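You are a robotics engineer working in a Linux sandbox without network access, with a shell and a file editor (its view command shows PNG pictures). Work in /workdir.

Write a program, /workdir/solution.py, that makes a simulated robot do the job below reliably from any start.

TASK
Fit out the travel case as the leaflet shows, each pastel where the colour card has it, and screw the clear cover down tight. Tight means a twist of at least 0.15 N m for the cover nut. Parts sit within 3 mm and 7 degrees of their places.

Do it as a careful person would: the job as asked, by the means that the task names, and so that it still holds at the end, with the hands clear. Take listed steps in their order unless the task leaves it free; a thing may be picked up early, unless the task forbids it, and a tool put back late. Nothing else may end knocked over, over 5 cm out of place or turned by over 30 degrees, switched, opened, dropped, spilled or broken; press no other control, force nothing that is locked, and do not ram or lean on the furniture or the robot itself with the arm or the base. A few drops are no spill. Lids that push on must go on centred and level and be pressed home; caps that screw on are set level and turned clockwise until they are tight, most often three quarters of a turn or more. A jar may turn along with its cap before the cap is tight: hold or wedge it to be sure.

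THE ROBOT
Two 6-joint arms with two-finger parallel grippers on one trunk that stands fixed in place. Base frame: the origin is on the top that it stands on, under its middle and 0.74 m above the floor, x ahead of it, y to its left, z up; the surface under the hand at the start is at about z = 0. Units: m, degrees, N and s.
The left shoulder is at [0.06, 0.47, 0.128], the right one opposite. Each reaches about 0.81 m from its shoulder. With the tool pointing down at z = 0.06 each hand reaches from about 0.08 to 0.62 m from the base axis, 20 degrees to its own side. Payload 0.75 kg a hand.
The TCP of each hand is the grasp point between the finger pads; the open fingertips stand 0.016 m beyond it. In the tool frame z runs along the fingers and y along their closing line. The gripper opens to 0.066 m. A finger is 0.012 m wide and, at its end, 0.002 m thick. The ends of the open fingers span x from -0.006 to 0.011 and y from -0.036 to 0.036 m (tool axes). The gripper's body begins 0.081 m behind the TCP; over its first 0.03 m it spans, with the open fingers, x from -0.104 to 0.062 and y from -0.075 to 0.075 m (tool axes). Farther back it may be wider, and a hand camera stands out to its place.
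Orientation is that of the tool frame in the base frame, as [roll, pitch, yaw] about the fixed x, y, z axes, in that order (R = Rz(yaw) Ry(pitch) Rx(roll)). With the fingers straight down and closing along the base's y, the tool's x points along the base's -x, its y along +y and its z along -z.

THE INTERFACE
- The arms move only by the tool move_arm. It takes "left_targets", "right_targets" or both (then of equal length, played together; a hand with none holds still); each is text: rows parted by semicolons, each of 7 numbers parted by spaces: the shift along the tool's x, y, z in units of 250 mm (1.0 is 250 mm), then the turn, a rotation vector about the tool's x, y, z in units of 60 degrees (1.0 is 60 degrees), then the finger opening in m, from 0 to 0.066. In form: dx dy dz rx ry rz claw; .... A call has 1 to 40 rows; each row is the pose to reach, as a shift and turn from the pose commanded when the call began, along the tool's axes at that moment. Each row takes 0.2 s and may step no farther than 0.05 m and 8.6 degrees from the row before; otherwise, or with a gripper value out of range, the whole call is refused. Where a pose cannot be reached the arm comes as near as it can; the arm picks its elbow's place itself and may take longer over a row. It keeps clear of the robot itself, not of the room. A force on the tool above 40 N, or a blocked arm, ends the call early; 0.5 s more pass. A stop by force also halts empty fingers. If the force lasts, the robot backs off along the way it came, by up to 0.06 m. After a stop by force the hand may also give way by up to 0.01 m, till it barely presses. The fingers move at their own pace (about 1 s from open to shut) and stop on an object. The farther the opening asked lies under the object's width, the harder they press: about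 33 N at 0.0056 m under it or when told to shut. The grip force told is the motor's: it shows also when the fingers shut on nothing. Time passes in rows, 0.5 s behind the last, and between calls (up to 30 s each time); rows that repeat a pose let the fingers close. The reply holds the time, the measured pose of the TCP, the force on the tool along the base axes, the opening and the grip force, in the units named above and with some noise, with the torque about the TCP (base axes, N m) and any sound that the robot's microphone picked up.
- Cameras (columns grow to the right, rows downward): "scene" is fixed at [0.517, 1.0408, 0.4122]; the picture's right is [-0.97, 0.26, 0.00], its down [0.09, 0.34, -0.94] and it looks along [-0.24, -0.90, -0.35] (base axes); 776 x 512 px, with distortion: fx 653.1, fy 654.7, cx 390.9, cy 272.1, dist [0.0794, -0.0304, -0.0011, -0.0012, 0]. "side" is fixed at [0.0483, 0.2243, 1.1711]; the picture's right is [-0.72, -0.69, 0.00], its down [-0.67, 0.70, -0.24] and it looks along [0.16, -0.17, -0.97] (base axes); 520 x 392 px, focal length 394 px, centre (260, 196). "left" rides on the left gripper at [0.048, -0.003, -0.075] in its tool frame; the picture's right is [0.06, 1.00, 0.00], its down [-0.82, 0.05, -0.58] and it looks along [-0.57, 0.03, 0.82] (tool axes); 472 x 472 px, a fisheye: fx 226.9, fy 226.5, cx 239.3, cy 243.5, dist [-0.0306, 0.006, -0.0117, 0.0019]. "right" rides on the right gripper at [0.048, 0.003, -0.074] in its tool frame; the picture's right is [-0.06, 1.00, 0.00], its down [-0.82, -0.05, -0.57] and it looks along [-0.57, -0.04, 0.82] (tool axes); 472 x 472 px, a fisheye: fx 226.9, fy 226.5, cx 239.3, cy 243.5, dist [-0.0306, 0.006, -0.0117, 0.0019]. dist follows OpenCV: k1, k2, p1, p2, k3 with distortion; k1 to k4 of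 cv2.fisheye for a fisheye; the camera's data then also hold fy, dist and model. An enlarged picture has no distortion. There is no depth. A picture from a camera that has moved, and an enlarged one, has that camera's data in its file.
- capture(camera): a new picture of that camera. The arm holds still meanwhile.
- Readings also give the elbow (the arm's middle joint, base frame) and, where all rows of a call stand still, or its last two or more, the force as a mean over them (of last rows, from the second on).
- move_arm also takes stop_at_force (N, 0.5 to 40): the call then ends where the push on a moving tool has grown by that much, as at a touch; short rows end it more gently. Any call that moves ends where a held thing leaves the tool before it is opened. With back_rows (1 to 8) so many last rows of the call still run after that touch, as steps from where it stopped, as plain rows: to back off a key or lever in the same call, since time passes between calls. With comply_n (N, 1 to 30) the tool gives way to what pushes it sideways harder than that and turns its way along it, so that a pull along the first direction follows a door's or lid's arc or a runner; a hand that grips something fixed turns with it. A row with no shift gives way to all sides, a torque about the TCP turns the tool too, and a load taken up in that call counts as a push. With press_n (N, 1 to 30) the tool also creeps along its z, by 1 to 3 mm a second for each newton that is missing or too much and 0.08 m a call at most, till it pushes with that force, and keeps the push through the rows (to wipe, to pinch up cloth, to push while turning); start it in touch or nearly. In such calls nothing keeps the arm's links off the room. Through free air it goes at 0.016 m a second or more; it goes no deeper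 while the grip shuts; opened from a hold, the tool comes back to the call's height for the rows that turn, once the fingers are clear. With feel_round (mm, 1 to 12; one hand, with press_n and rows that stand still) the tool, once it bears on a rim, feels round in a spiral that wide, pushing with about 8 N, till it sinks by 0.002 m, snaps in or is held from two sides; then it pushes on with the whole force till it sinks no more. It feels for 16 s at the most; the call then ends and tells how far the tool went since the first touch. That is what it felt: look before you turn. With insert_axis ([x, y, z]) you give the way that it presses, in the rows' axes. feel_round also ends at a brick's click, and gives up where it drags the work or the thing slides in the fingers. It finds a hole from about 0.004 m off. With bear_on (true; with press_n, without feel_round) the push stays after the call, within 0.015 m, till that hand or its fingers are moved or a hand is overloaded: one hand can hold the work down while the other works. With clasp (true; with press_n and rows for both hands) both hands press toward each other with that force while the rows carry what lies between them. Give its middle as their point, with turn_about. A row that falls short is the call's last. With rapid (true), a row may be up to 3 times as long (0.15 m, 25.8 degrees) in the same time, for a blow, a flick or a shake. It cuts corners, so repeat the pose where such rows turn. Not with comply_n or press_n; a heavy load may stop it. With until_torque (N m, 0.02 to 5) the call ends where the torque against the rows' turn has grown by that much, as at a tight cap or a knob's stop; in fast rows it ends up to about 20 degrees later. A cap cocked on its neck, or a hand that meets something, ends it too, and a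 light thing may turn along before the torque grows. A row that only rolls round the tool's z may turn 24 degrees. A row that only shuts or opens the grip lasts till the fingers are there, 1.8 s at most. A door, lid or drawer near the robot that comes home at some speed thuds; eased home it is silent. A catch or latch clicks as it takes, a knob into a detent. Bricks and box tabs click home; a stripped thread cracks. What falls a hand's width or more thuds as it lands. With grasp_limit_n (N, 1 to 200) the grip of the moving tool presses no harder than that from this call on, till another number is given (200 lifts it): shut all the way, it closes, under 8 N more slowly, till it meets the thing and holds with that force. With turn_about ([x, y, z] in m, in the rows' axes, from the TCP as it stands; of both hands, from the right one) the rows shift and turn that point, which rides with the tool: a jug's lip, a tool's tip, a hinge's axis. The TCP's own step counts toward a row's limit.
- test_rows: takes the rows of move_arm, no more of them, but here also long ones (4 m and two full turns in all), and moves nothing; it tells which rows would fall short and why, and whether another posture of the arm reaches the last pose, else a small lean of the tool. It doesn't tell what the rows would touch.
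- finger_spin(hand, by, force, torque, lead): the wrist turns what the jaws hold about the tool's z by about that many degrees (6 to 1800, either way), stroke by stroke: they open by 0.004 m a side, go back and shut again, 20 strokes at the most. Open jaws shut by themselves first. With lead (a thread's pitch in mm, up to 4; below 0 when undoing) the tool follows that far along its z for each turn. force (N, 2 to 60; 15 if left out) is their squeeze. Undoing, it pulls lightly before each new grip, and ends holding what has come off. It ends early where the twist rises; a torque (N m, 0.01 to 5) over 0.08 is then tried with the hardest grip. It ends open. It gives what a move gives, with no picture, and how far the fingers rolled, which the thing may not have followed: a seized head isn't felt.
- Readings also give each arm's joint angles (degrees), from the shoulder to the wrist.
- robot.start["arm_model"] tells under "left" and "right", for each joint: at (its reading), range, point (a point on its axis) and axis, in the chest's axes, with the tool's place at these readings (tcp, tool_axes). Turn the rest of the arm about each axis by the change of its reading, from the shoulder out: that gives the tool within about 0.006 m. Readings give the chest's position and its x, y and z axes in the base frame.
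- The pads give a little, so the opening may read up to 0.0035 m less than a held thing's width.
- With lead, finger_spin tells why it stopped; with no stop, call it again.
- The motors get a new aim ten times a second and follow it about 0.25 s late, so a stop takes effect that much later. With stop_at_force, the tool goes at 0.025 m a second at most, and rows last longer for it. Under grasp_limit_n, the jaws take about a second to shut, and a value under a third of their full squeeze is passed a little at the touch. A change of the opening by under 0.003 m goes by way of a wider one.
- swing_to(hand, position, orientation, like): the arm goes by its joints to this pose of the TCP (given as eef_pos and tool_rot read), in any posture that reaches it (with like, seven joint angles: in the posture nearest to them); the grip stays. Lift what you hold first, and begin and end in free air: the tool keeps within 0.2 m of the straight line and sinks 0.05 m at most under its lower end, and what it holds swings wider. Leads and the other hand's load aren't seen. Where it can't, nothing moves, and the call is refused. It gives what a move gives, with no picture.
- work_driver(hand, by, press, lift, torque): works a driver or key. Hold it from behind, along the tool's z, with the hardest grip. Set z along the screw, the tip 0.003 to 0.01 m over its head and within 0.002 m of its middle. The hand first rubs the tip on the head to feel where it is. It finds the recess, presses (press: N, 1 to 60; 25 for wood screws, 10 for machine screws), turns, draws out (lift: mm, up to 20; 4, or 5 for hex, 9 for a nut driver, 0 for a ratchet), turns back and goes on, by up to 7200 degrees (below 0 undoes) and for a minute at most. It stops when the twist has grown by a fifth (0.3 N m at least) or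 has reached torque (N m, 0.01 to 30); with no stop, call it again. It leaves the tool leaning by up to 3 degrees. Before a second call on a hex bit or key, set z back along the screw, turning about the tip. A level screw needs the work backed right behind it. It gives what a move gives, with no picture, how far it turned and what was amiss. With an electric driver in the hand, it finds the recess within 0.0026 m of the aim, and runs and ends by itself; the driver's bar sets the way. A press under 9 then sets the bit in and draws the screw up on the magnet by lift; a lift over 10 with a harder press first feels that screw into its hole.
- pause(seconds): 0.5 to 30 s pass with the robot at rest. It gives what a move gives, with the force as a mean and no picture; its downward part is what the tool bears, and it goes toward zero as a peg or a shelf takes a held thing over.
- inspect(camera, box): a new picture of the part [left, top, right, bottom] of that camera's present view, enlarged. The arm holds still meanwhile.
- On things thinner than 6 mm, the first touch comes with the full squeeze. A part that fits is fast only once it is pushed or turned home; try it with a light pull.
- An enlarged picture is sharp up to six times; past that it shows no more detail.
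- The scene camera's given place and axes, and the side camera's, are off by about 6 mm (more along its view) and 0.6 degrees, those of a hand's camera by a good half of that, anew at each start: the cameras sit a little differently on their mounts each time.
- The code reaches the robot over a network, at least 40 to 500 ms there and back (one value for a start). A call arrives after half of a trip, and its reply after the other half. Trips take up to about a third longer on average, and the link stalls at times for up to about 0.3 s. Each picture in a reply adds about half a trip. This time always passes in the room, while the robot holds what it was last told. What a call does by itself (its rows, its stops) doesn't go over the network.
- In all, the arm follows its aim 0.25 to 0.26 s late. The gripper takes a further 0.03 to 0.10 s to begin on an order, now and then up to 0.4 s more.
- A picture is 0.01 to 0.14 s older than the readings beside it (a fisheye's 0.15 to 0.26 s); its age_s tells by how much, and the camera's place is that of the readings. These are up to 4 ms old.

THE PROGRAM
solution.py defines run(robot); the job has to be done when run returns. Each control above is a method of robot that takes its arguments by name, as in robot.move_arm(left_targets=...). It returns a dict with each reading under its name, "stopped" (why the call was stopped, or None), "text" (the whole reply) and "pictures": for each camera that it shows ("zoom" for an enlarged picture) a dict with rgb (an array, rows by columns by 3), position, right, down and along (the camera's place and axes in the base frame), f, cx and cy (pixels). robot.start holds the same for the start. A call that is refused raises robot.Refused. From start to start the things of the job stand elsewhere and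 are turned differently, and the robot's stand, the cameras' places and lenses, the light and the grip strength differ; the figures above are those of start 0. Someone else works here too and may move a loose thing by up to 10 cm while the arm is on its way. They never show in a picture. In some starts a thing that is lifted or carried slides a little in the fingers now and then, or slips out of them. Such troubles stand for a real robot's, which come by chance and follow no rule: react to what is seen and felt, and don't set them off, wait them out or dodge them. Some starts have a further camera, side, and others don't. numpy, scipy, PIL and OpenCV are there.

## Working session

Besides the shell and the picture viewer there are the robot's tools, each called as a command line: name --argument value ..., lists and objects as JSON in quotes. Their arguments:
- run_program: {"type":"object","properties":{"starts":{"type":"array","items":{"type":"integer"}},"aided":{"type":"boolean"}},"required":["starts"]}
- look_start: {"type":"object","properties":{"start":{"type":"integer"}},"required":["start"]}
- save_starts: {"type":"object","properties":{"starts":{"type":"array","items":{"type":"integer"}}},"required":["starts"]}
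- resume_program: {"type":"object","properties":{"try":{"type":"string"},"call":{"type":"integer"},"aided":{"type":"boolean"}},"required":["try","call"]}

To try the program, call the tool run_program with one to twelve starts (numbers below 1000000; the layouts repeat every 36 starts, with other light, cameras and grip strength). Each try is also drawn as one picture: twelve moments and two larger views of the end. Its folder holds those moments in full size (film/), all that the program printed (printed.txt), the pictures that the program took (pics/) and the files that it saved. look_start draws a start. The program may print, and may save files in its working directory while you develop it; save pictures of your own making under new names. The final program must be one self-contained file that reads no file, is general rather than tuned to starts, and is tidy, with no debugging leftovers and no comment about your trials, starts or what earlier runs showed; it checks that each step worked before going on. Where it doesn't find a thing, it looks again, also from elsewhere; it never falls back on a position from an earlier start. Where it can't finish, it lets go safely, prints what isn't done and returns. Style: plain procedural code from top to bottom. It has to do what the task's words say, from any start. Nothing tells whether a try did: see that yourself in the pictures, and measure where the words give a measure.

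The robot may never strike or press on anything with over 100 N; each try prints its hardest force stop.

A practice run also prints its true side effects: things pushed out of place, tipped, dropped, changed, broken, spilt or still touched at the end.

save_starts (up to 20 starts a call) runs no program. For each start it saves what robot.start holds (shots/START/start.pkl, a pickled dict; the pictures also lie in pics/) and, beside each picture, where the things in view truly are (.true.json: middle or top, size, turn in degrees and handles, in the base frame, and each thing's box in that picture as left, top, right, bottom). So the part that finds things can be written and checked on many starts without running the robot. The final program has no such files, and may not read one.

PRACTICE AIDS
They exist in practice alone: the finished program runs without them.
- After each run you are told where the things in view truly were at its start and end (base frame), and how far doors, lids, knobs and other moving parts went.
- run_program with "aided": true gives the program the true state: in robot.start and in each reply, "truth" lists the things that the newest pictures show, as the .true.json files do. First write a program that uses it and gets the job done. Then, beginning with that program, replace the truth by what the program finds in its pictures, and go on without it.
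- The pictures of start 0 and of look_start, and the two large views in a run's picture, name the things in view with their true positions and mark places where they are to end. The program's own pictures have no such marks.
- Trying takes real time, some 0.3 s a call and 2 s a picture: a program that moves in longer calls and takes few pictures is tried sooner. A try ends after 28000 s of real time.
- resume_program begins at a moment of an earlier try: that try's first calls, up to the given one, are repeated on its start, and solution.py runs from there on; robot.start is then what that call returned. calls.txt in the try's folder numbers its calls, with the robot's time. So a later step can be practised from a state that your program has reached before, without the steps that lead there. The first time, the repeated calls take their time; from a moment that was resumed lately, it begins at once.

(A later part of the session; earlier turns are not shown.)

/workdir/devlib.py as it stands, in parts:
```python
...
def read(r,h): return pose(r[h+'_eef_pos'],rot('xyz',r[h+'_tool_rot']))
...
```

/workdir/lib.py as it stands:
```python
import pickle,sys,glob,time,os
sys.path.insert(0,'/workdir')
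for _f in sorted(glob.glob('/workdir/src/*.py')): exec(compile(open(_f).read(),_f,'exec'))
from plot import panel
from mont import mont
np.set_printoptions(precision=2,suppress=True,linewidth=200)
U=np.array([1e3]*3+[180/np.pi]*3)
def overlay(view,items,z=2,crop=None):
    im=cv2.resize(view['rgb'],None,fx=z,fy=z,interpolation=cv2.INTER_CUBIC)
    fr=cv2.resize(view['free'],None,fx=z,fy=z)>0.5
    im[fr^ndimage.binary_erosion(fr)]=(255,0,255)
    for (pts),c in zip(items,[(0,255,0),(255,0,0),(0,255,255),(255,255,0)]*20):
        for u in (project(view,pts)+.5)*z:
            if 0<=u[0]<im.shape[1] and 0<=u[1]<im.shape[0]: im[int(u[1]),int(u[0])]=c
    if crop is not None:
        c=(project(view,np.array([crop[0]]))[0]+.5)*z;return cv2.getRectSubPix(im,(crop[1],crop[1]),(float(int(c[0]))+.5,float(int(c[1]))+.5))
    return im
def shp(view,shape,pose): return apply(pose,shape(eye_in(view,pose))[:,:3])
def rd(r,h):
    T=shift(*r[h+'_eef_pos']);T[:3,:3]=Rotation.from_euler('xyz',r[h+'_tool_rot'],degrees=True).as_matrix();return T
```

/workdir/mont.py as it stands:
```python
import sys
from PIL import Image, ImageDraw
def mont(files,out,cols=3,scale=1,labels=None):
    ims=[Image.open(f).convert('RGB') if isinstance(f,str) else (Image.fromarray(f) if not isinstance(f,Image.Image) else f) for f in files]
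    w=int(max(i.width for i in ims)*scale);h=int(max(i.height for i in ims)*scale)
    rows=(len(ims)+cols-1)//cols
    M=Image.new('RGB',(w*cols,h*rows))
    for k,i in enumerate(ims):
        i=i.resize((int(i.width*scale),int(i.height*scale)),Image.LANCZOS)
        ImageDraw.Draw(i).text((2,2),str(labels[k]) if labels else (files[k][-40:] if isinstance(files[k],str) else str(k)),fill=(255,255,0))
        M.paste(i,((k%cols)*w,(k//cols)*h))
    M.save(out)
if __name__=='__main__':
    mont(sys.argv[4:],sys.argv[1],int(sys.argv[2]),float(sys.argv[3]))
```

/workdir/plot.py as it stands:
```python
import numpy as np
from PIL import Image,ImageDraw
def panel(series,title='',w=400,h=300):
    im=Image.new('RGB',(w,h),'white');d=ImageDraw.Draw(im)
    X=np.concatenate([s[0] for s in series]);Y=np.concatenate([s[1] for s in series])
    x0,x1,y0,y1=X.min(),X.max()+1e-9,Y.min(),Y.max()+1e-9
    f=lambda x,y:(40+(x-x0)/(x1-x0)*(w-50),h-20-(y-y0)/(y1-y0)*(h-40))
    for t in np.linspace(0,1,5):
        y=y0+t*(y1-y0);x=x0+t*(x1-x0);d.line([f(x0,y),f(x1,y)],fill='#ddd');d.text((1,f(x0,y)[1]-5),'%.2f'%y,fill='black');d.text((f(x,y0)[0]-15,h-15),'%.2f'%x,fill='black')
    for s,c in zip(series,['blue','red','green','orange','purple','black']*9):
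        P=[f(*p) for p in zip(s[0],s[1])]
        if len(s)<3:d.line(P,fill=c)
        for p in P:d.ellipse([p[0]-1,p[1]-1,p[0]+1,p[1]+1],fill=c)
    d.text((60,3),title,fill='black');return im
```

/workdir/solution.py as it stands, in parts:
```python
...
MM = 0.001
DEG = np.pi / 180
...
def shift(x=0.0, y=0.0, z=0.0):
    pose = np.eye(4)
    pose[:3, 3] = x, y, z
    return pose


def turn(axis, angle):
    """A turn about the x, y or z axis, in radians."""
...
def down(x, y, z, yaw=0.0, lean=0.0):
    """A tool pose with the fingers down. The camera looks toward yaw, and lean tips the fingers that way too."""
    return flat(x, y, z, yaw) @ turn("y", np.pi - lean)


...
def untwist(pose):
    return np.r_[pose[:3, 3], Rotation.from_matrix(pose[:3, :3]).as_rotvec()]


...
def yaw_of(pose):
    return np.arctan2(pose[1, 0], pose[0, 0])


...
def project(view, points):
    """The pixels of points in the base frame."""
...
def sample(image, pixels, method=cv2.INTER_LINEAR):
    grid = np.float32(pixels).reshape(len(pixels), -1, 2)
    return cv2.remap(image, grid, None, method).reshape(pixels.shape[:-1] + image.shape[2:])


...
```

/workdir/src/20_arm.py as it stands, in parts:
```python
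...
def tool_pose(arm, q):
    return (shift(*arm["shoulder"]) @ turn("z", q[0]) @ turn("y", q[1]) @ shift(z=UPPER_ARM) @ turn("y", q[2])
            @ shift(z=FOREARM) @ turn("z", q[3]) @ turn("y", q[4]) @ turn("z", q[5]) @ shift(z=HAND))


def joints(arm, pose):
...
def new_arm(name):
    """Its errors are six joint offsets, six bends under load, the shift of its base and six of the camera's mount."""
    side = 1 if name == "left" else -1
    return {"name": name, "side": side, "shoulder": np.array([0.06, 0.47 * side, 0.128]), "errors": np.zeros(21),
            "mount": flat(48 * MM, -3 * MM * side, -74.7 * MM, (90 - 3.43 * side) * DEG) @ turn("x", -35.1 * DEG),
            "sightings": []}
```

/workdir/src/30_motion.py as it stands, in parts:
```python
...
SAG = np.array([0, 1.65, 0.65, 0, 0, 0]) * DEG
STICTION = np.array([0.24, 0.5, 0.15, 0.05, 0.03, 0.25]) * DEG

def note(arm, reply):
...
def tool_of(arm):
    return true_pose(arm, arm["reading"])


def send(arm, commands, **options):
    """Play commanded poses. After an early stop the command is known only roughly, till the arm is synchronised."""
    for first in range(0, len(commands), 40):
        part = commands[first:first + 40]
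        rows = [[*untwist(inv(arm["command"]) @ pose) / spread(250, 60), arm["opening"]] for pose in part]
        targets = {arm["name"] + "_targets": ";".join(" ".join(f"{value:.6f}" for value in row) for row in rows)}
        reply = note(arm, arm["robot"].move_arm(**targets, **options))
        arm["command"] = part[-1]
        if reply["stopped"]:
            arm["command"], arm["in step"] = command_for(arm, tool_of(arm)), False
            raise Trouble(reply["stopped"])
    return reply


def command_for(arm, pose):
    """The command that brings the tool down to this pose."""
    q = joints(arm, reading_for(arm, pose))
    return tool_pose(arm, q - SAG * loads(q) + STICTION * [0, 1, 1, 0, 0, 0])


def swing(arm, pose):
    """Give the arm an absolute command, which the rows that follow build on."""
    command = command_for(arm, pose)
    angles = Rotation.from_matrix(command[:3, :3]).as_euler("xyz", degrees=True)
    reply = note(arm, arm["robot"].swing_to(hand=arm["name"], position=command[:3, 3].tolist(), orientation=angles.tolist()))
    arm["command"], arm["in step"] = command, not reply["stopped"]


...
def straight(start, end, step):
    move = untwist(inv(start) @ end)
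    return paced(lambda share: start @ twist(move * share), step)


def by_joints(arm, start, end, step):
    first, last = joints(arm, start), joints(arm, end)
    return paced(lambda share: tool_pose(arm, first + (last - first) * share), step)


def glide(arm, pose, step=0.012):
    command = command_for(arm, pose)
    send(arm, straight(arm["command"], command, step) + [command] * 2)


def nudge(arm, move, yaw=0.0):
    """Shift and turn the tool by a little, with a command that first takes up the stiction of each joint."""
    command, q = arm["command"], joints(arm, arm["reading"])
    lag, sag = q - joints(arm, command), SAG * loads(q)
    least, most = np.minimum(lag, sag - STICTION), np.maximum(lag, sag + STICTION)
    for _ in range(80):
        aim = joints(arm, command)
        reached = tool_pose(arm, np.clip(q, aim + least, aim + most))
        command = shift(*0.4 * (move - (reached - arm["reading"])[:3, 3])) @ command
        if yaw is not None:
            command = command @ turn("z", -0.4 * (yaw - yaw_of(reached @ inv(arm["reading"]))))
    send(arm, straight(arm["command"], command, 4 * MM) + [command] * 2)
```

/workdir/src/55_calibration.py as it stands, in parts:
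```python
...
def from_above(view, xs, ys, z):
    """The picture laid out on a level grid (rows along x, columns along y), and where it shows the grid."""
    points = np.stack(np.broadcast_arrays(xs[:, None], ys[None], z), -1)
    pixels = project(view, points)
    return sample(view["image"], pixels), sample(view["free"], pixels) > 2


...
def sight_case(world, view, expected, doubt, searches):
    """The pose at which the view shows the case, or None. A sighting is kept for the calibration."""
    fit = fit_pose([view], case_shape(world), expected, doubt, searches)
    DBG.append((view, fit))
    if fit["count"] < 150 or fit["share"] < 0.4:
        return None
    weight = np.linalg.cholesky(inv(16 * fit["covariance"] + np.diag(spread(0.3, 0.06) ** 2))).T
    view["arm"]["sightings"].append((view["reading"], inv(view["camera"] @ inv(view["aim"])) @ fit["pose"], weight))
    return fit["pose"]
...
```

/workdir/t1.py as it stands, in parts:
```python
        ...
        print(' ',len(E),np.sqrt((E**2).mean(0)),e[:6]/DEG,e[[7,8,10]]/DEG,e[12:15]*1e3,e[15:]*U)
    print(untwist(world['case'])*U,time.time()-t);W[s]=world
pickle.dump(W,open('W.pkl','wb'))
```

run_program --starts '[2]'

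```text
start 2: the program ran to its end; ended at 371 s after 258 calls; force stops 0; side effects: none; picture: runs/012_start2/film.png
truly, at the start (base frame, m): case divider middle [0.196, 0.0, 0.015], turned 0.0 degrees; case divider middle [0.23, 0.0, 0.015], turned 0.0 degrees; case divider middle [0.264, 0.0, 0.015], turned 0.0 degrees; yellow half stick middle [0.492, -0.309, 0.008], turned 21.0 degrees; orange half stick middle [0.311, -0.373, 0.012], turned 59.0 degrees; red half stick middle [0.126, -0.102, 0.008], turned 1.0 degrees; pink half stick middle [0.353, -0.494, 0.008], turned 165.0 degrees; purple half stick middle [0.261, -0.304, 0.012], turned 171.0 degrees; blue half stick middle [0.109, -0.266, 0.008], turned -2.0 degrees; teal half stick middle [0.274, -0.218, 0.012], turned 115.0 degrees; green half stick middle [0.335, -0.202, 0.012], turned -180.0 degrees; brown half stick middle [0.216, -0.492, 0.008], turned 133.0 degrees; white half stick middle [0.068, -0.097, 0.008], turned 120.0 degrees; grey half stick middle [0.563, -0.45, 0.008], turned 123.0 degrees; black half stick middle [0.492, -0.244, 0.008], turned -44.0 degrees; clear case cover middle [0.326, 0.388, 0.011], turned -169.0 degrees
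truly, at the end (base frame, m): case divider middle [0.196, 0.0, 0.015], turned 0.0 degrees; case divider middle [0.23, 0.0, 0.015], turned 0.0 degrees; case divider middle [0.264, 0.0, 0.015], turned 0.0 degrees; yellow half stick middle [0.492, -0.309, 0.008], turned 21.0 degrees; orange half stick middle [0.311, -0.373, 0.012], turned 59.0 degrees; red half stick middle [0.126, -0.102, 0.008], turned 1.0 degrees; pink half stick middle [0.353, -0.494, 0.008], turned 165.0 degrees; purple half stick middle [0.261, -0.304, 0.012], turned 171.0 degrees; blue half stick middle [0.109, -0.266, 0.008], turned -2.0 degrees; teal half stick middle [0.274, -0.218, 0.012], turned 115.0 degrees; green half stick middle [0.335, -0.202, 0.012], turned -180.0 degrees; brown half stick middle [0.216, -0.492, 0.008], turned 133.0 degrees; white half stick middle [0.068, -0.097, 0.008], turned 120.0 degrees; grey half stick middle [0.563, -0.45, 0.008], turned 123.0 degrees; black half stick middle [0.492, -0.244, 0.008], turned -44.0 degrees; clear case cover middle [0.326, 0.388, 0.011], turned -169.0 degrees
```

```bash
cd /workdir && cat > t2.py <<'E'
from lib import *
D=pickle.load(open(sys.argv[1]+'/out.pkl','rb'));x=np.arange(D.shape[1])
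mont([panel([(x,d[:,j]) for d in D[k::2]],n+str(k),450,260) for k in(0,1) for j,n in zip((0,1,2,5),('rad','tan','z','yaw'))]+[panel([(x,d[:,j]) for d in D[::2]],n,450,260) for j,n in zip((3,4,6,7,8,9,11,12),('rx','ry','push','lag1','lag2','lag3','lag5','lag6'))],'v/a.png',4)
E
python3 t2.py runs/012_start2
```

```text
(no output)
```

View /workdir/v/a.png

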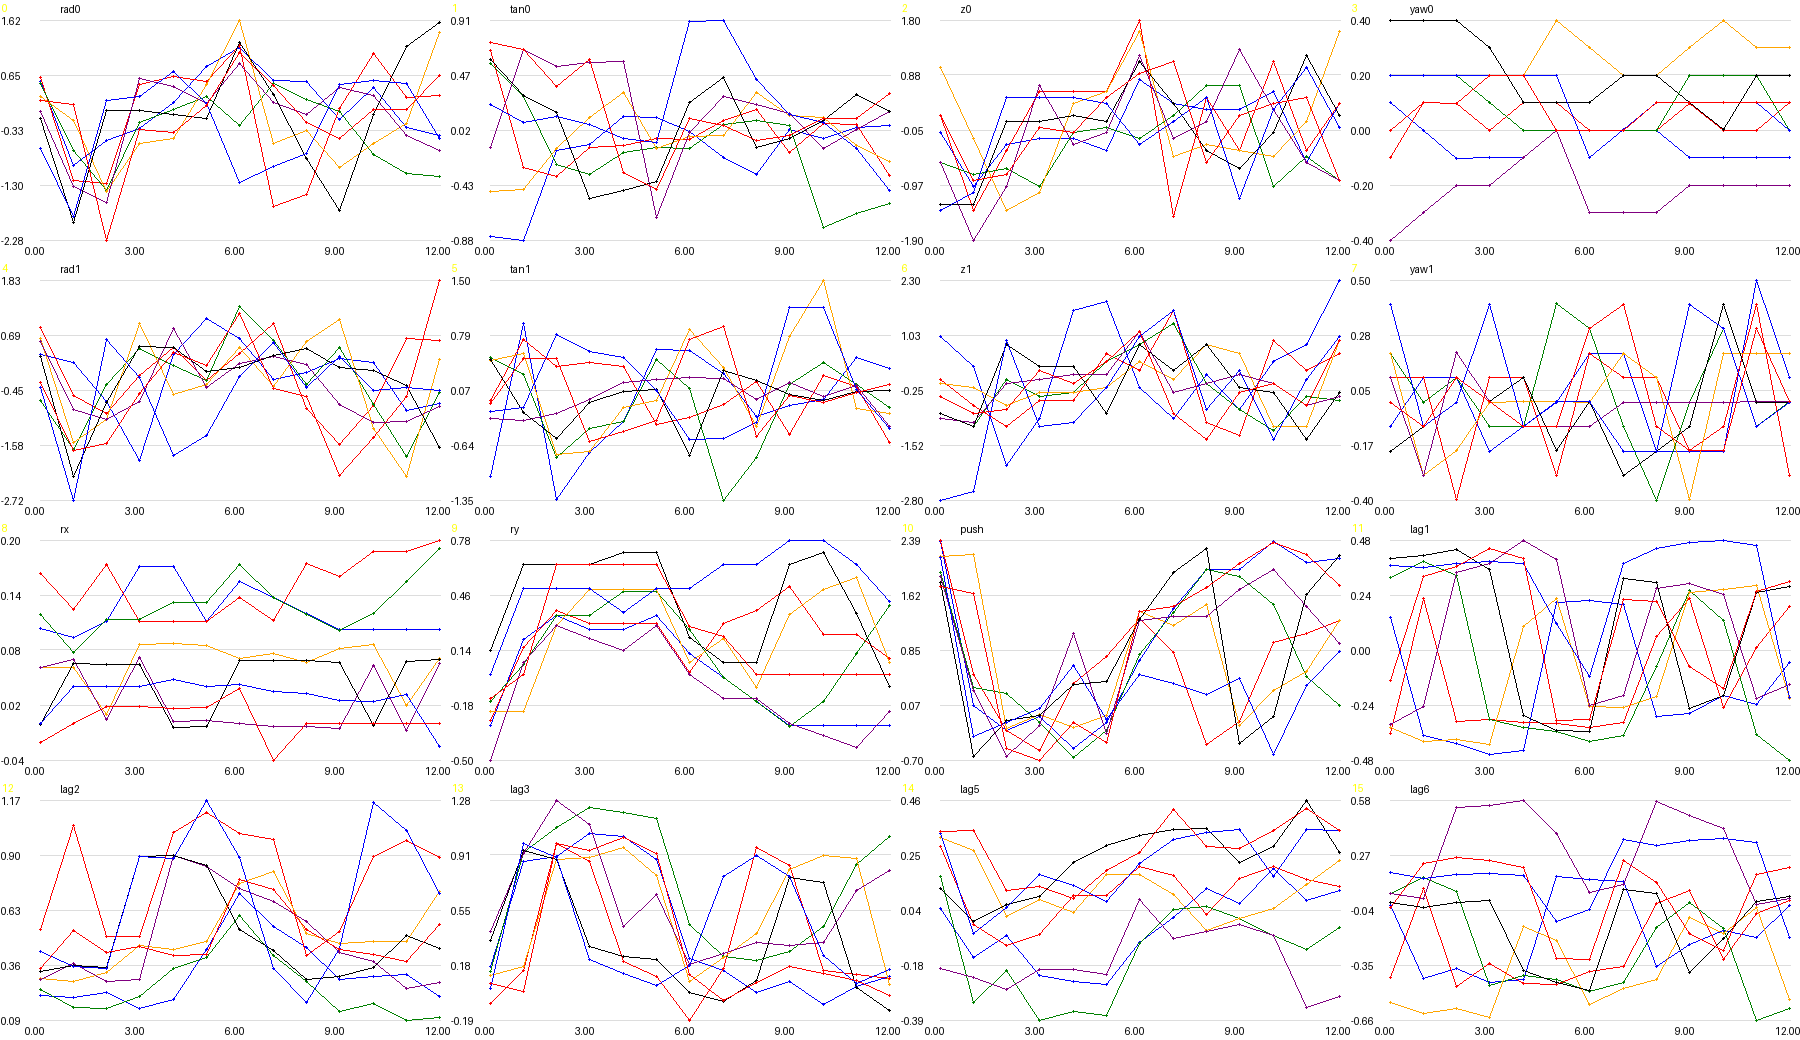

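```bash
cd /workdir && cat > t3.py <<'E'
from lib import *
D=pickle.load(open(sys.argv[1]+'/out.pkl','rb'));x=np.arange(D.shape[1]);P=[]
for d in D[[0,2,4,6,1]]:
    q=d[:,13:];c=q-d[:,7:13]
    P+=[panel([(x,c[:,j]-q[0,j]),(x,q[:,j]-q[0,j])],'q%d %.0f'%(j+1,q[0,j]),380,220) for j in(0,1,2,4,5)]
mont(P,'v/a.png',5)
E
python3 t3.py runs/012_start2
```

```text
(no output)
```

View /workdir/v/a.png

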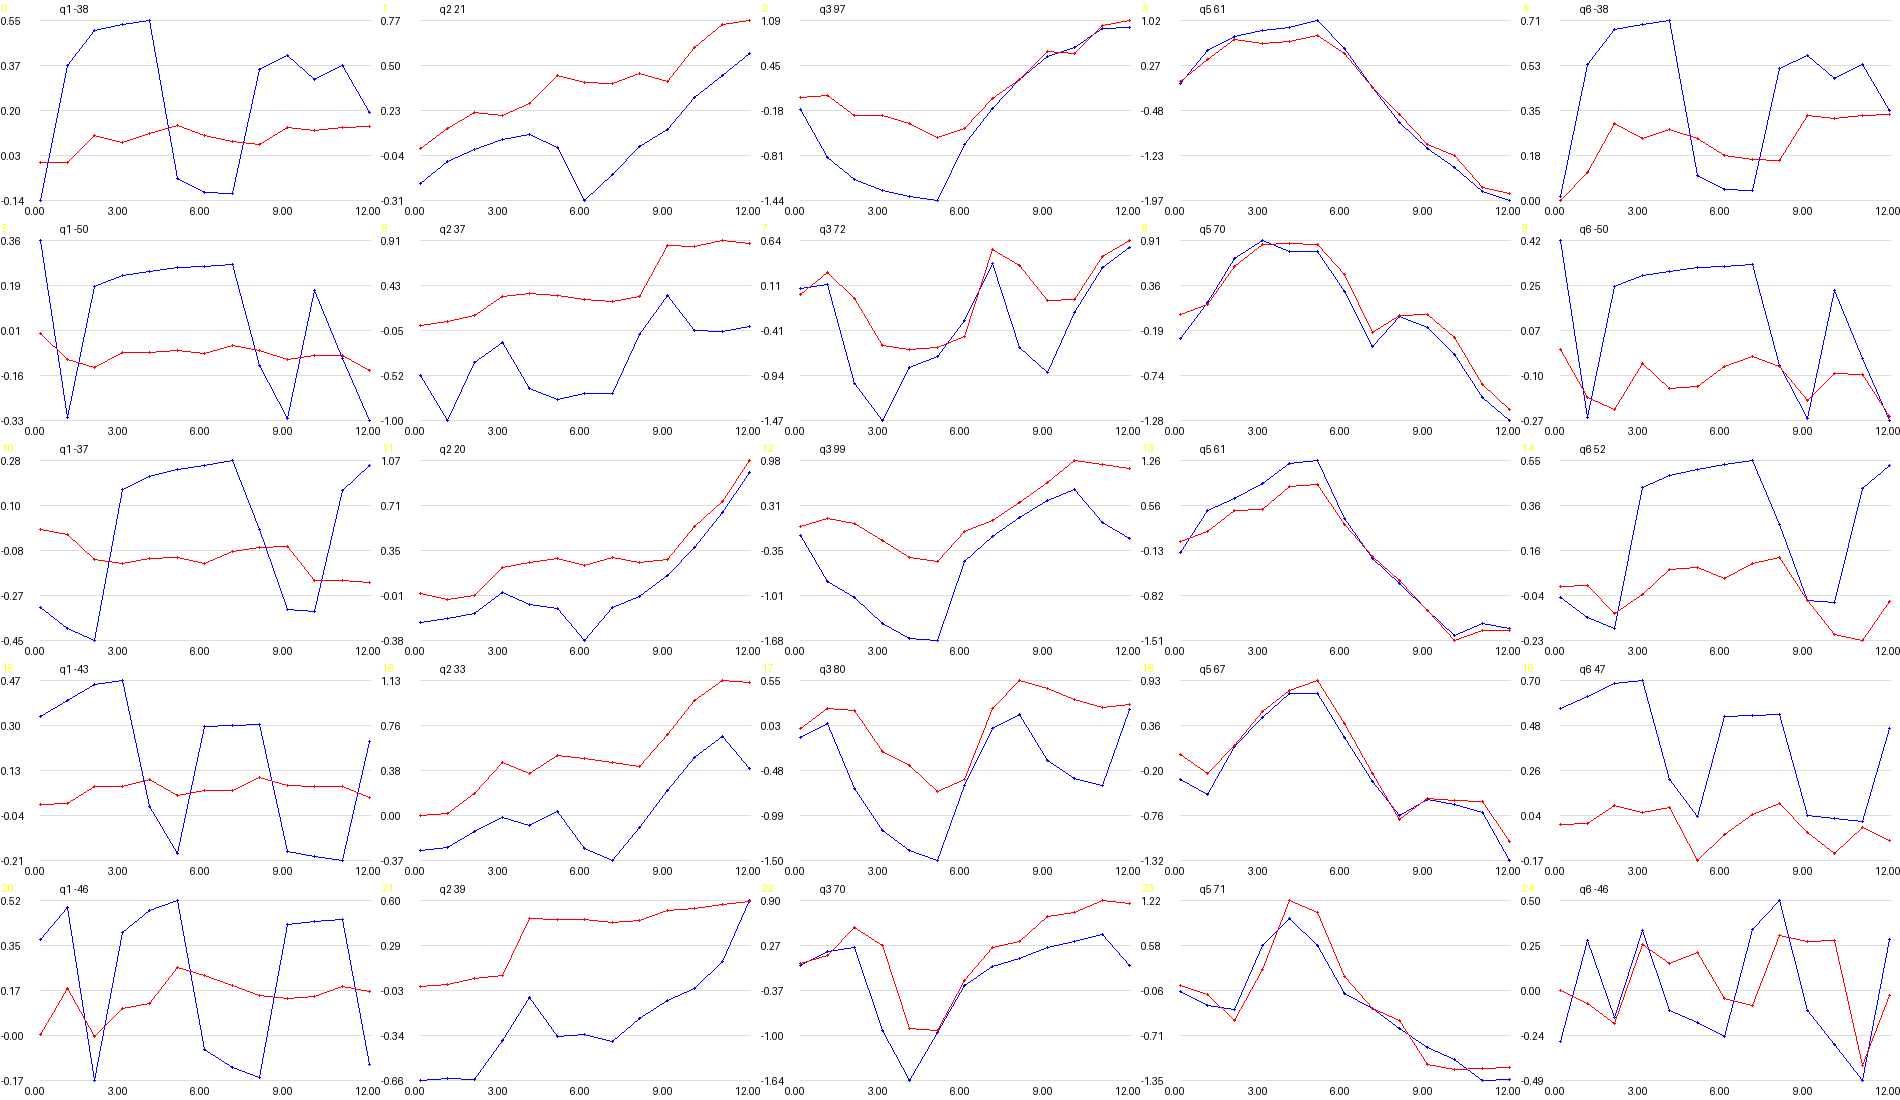

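```bash
cd /workdir && python3 - <<'E'
s=open('src/30_motion.py').read()
s=s.replace('[0.24, 0.5, 0.15, 0.05, 0.03, 0.25]','[0.27, 0.55, 0.38, 0.05, 0.07, 0.27]')
s=s.replace('''        arm["command"] = part[-1]
''','''        for pose in part:
            arm["slack"], arm["command"] = slack_after(arm, pose), pose
''')
s=s.replace('''def send(arm''','''def slack_after(arm, command):
    """How far each joint trails through its stiction, once this command has followed the present one."""
    return np.clip(arm["slack"] + joints(arm, command) - joints(arm, arm["command"]), -STICTION, STICTION)


def send(arm''')
s=s[:s.index('def nudge')]+'''def nudge(arm, move, yaw=0.0):
    """Shift and turn the tool by a little, with a command that first takes up the stiction of each joint."""
    command = arm["command"]
    offset = joints(arm, arm["reading"]) - joints(arm, command) + arm["slack"]
    for _ in range(NI[0]):
        reached = tool_pose(arm, joints(arm, command) + offset - slack_after(arm, command))
        command = shift(*0.4 * (move - (reached - arm["reading"])[:3, 3])) @ command
        if yaw:
            command = command @ turn("z", -0.4 * (yaw - yaw_of(reached @ inv(arm["reading"]))))
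    send(arm, straight(arm["command"], command, 4 * MM) + [command] * 2)
NI=[60]
'''
open('src/30_motion.py','w').write(s)
s=open('src/20_arm.py').read()
s=s.replace('"sightings": []}','"sightings": [], "slack": np.zeros(6)}')
open('src/20_arm.py','w').write(s)
E
cat > exp.py <<'E'
import pickle
def run(robot):
    out=[];rng=np.random.default_rng(1)
    arms=[new_arm('left'),new_arm('right')]
    for a in arms[::-1]:
        a.update(robot=robot,opening=.03);note(a,robot.start);swing(a,down(.33,.45*a['side'],.22))
    a=arms[0]
    for k in range(24):
        T=down(rng.uniform(.3,.41),rng.uniform(.04,.25),.08,rng.choice([0,-90*DEG]))
        c=command_for(a,shift(rng.uniform(-.1,0),rng.uniform(0,.1),.06)@T@turn('z',rng.uniform(-.5,.5)));send(a,by_joints(a,a['command'],c,.04))
        glide(a,shift(z=.03)@T);glide(a,T);o=[]
        for i in range(13):
            P=tool_of(a);q=joints(a,P);o.append([*(turn('z',-q[0])[:3,:3]@(P-T)[:3,3]*1e3),*(turn('z',-q[0])[:3,:3]@untwist(P@inv(T))[3:]/DEG),a['push'],*(q-joints(a,a['command']))/DEG,*q/DEG])
            e=yaw_of(T@inv(P));T[2,3]=P[2,3]-(.0015,.0015,.0008)[k%3]
            m=(T-P)[:3,3];m[:2]*=(.9,.5,.6)[k%3]
            nudge(a,m,e*.7 if abs(e)>.25*DEG else 0)
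        out.append(o)
    pickle.dump(np.array(out),open('out.pkl','wb'))
E
cat src/*.py exp.py > solution.py
cat > t2.py <<'E'
from lib import *
D=pickle.load(open(sys.argv[1]+'/out.pkl','rb'));x=np.arange(D.shape[1])
for k in range(3):print(np.sqrt((D[k::3,5:,:6]**2).mean((0,1))))
mont([panel([(x,d[:,j]) for d in D[k::3]],n+str(k),450,240) for k in(0,1,2) for j,n in zip((0,1,2,5),('rad','tan','z','yaw'))]+[panel([(x,d[:,j]) for d in D[1::3]],n,450,240) for j,n in zip((3,4,6,7,8,9,11,12),('rx','ry','push','lag1','lag2','lag3','lag5','lag6'))],'v/a.png',4)
E
```

```text
(no output)
```

run_program --starts '[3]'

```text
start 3: the program ran to its end; ended at 639 s after 386 calls; force stops 0; side effects: none; picture: runs/013_start3/film.png
truly, at the start (base frame, m): case divider middle [0.196, 0.1, 0.015], turned 0.0 degrees; case divider middle [0.23, 0.1, 0.015], turned 0.0 degrees; case divider middle [0.264, 0.1, 0.015], turned 0.0 degrees; yellow half stick middle [0.075, 0.166, 0.008], turned 163.0 degrees; orange half stick middle [0.453, -0.349, 0.008], turned -164.0 degrees; red half stick middle [0.51, -0.299, 0.008], turned -4.0 degrees; pink half stick middle [0.124, 0.022, 0.008], turned 42.0 degrees; purple half stick middle [0.375, -0.293, 0.012], turned -42.0 degrees; blue half stick middle [0.505, -0.18, 0.008], turned 88.0 degrees; teal half stick middle [0.468, -0.092, 0.008], turned -31.0 degrees; green half stick middle [0.403, -0.41, 0.008], turned 121.0 degrees; brown half stick middle [0.302, -0.139, 0.012], turned -68.0 degrees; white half stick middle [0.091, -0.111, 0.008], turned -177.0 degrees; grey half stick middle [0.182, -0.249, 0.008], turned -58.0 degrees; black half stick middle [0.407, -0.192, 0.012], turned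 -152.0 degrees; clear case cover middle [0.299, 0.473, 0.011], turned 177.0 degrees
truly, at the end (base frame, m): case divider middle [0.196, 0.1, 0.015], turned 0.0 degrees; case divider middle [0.23, 0.1, 0.015], turned 0.0 degrees; case divider middle [0.264, 0.1, 0.015], turned 0.0 degrees; yellow half stick middle [0.075, 0.166, 0.008], turned 163.0 degrees; orange half stick middle [0.453, -0.349, 0.008], turned -164.0 degrees; red half stick middle [0.51, -0.299, 0.008], turned -4.0 degrees; pink half stick middle [0.124, 0.022, 0.008], turned 42.0 degrees; purple half stick middle [0.375, -0.293, 0.012], turned -42.0 degrees; blue half stick middle [0.505, -0.18, 0.008], turned 88.0 degrees; teal half stick middle [0.468, -0.092, 0.008], turned -31.0 degrees; green half stick middle [0.403, -0.41, 0.008], turned 121.0 degrees; brown half stick middle [0.302, -0.139, 0.012], turned -68.0 degrees; white half stick middle [0.091, -0.111, 0.008], turned -177.0 degrees; grey half stick middle [0.182, -0.249, 0.008], turned -58.0 degrees; black half stick middle [0.407, -0.192, 0.012], turned -152.0 degrees; clear case cover middle [0.299, 0.473, 0.011], turned 177.0 degrees
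```

```bash
cd /workdir && python3 t2.py runs/013_start3
```

```text
[0.66 0.24 0.79 0.07 0.42 0.15]
[0.44 0.24 0.66 0.09 0.2  0.13]
[0.6  0.23 0.87 0.07 0.51 0.2 ]
```

View /workdir/v/a.png

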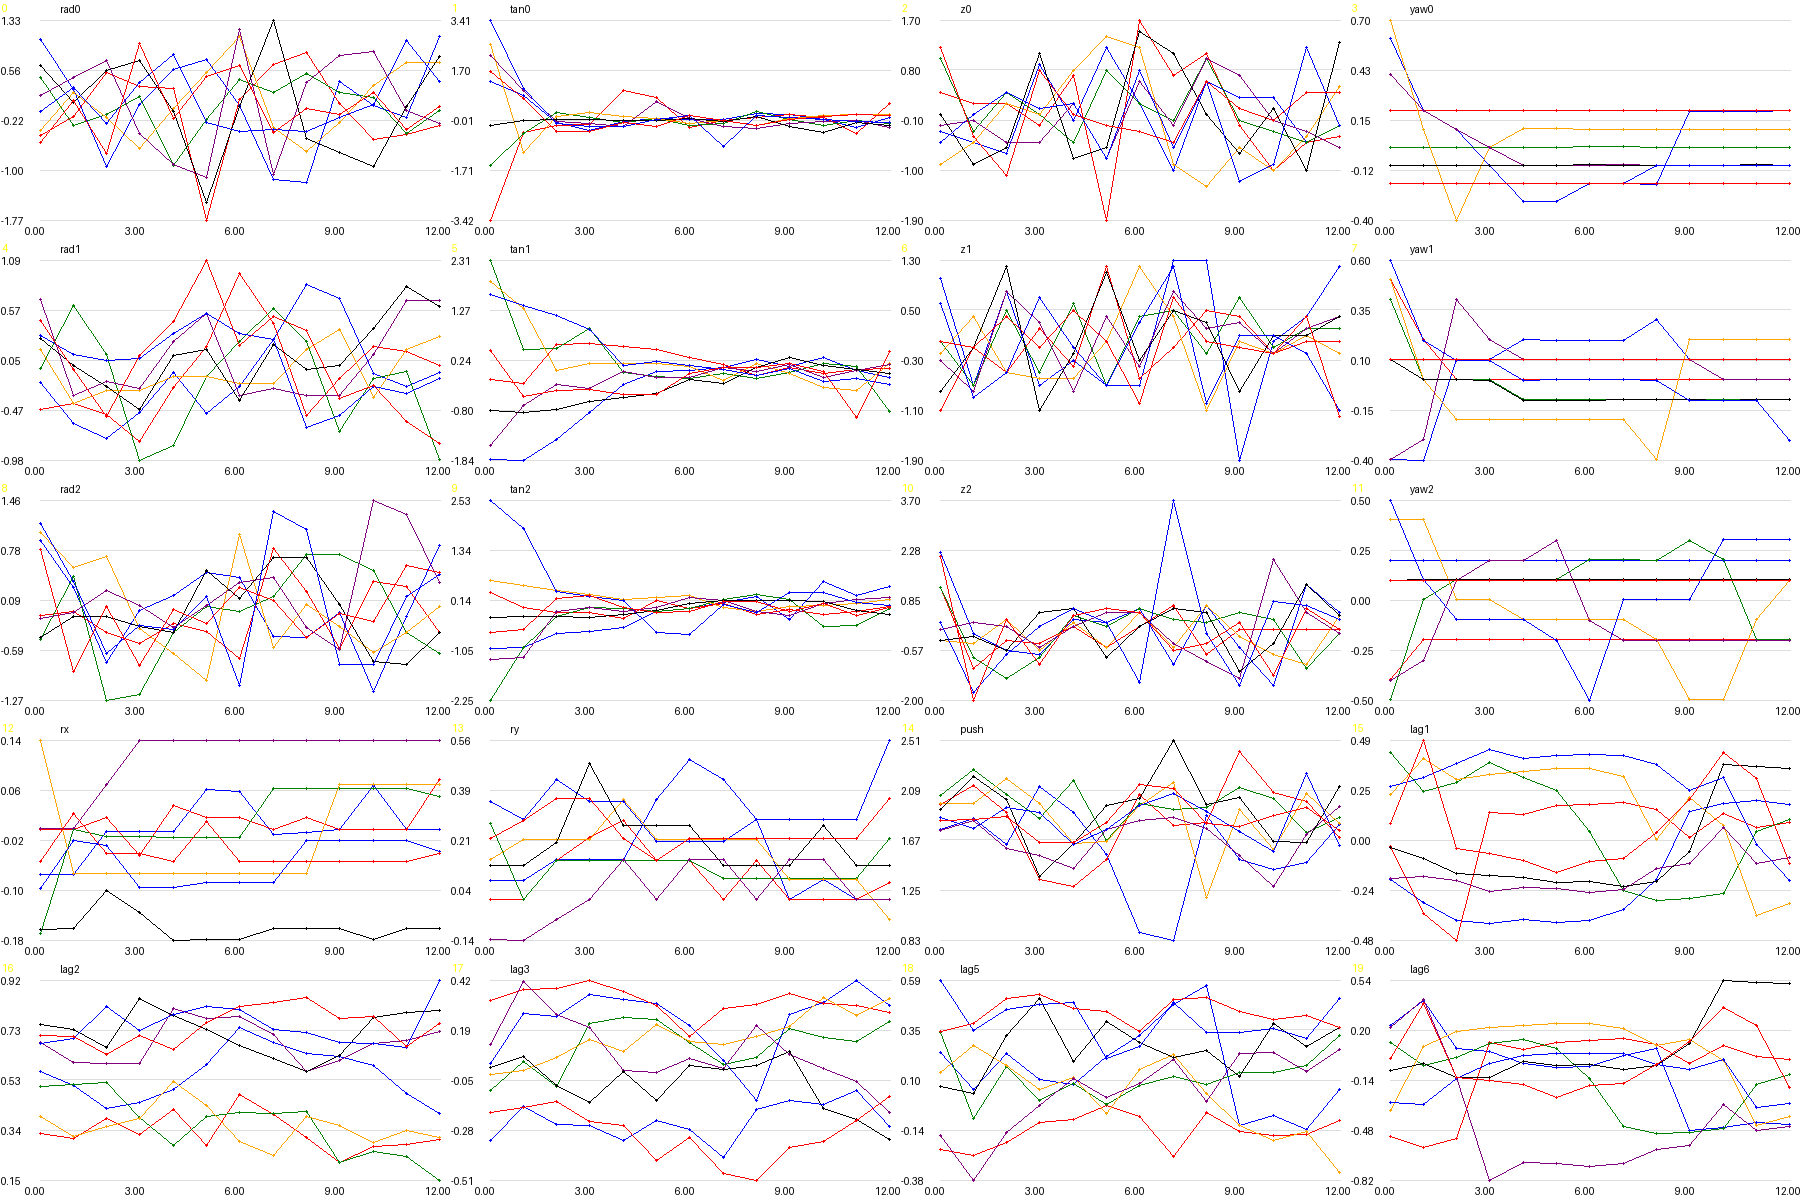

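```bash
cd /workdir
cat > t3.py <<'E'
from lib import *
I=[];Lb=[]
xs,ys=np.arange(.85,-.12,-.004),np.arange(.72,-.64,-.004)
P=np.stack(np.broadcast_arrays(xs[:,None],ys[None],0.),-1)
for s in range(36):
    st=pickle.load(open(f'shots/{s}/start.pkl','rb'))
    if 'side' not in st['pictures']: continue
    p=st['pictures']['side'];T=shift(*p['position']);T[:3,:3]=np.column_stack([p['right'],p['down'],p['along']])
    im=sample(np.ascontiguousarray(p['rgb']),project({**p,'camera':T},P),cv2.INTER_CUBIC)
    im[12::25,5::25]=(255,0,0);I.append(im);Lb.append(s)
mont(I,'v/a.png',5,1.1,Lb);print(Lb)
E
python3 t3.py
```

```text
[0, 1, 2, 3, 4, 5, 6, 7, 8, 9, 10, 11, 12, 13, 14, 15, 16, 17, 18, 19, 20, 21, 22, 23, 24, 25, 26, 27, 28, 29, 30, 31, 32, 33, 34, 35]
```

View /workdir/v/a.png

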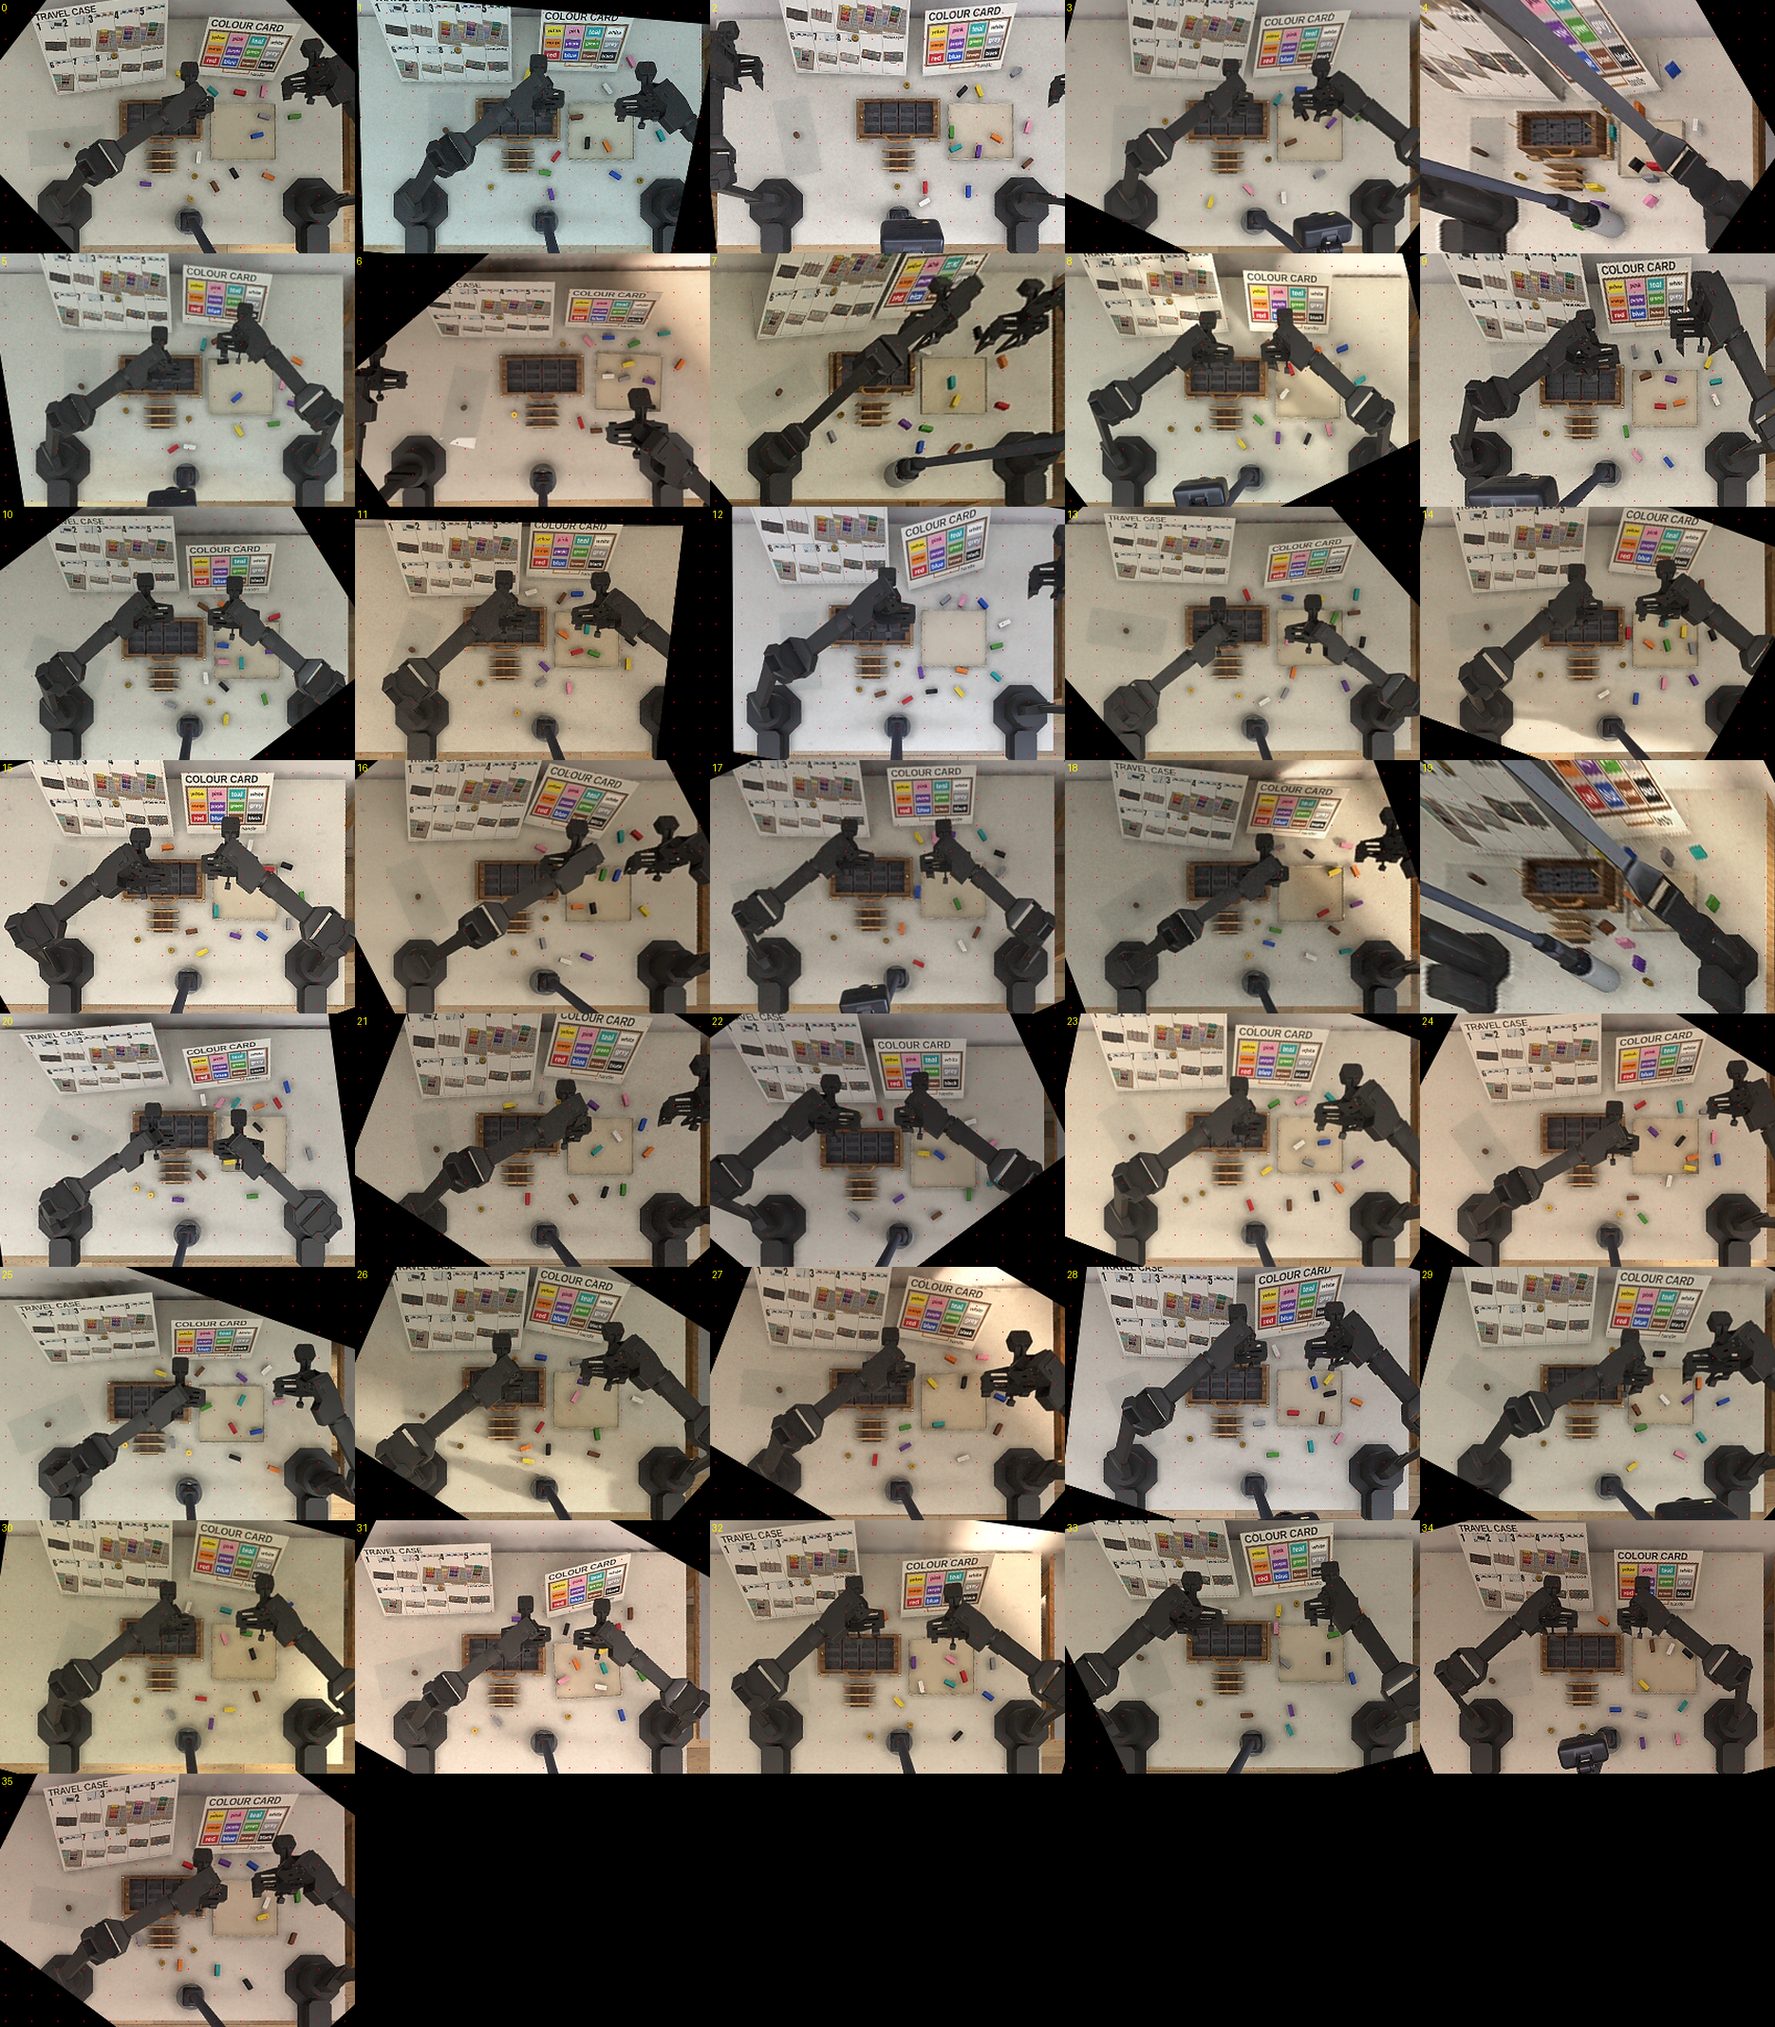

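```bash
cd /workdir && sed -i 's/fit\["count"\] < 150 or fit\["share"\] < 0.4/fit["count"] < 250 or fit["share"] < 0.68/' src/55_calibration.py && sed -i "s/;W\[s\]=world/;W[s]=world;world['views']=[posed(v) for v in AV] if s>2 else []/" t1.py && python3 t1.py > /dev/null && cat > t3.py <<'E'
from lib import *
W=pickle.load(open('W.pkl','rb'));I=[]
xs,ys=np.arange(.7,-.1,-.0015),np.arange(.72,-.62,-.0015)
def mosaic(views,xs,ys,z):
    S=0;Wt=1e-9
    for v in views:
        im,seen=from_above(v,xs,ys,z);c=v['camera'][:3,3];d2=(xs[:,None]-c[0])**2+(ys-c[1])**2+(c[2]-z)**2
        w=(seen*(c[2]/d2)**3)[...,None];S=S+w*np.log(im+8);Wt=Wt+w
    return np.exp(S/Wt)-8
for s in (9,15,18,34):
    V=W[s]['views'];I.append(np.uint8(mosaic(V[:6]+V[12:18],xs,ys,.018).clip(0,255)))
mont(I,'v/a.png',2)
E
python3 t3.py
```

```text
(no output)
```

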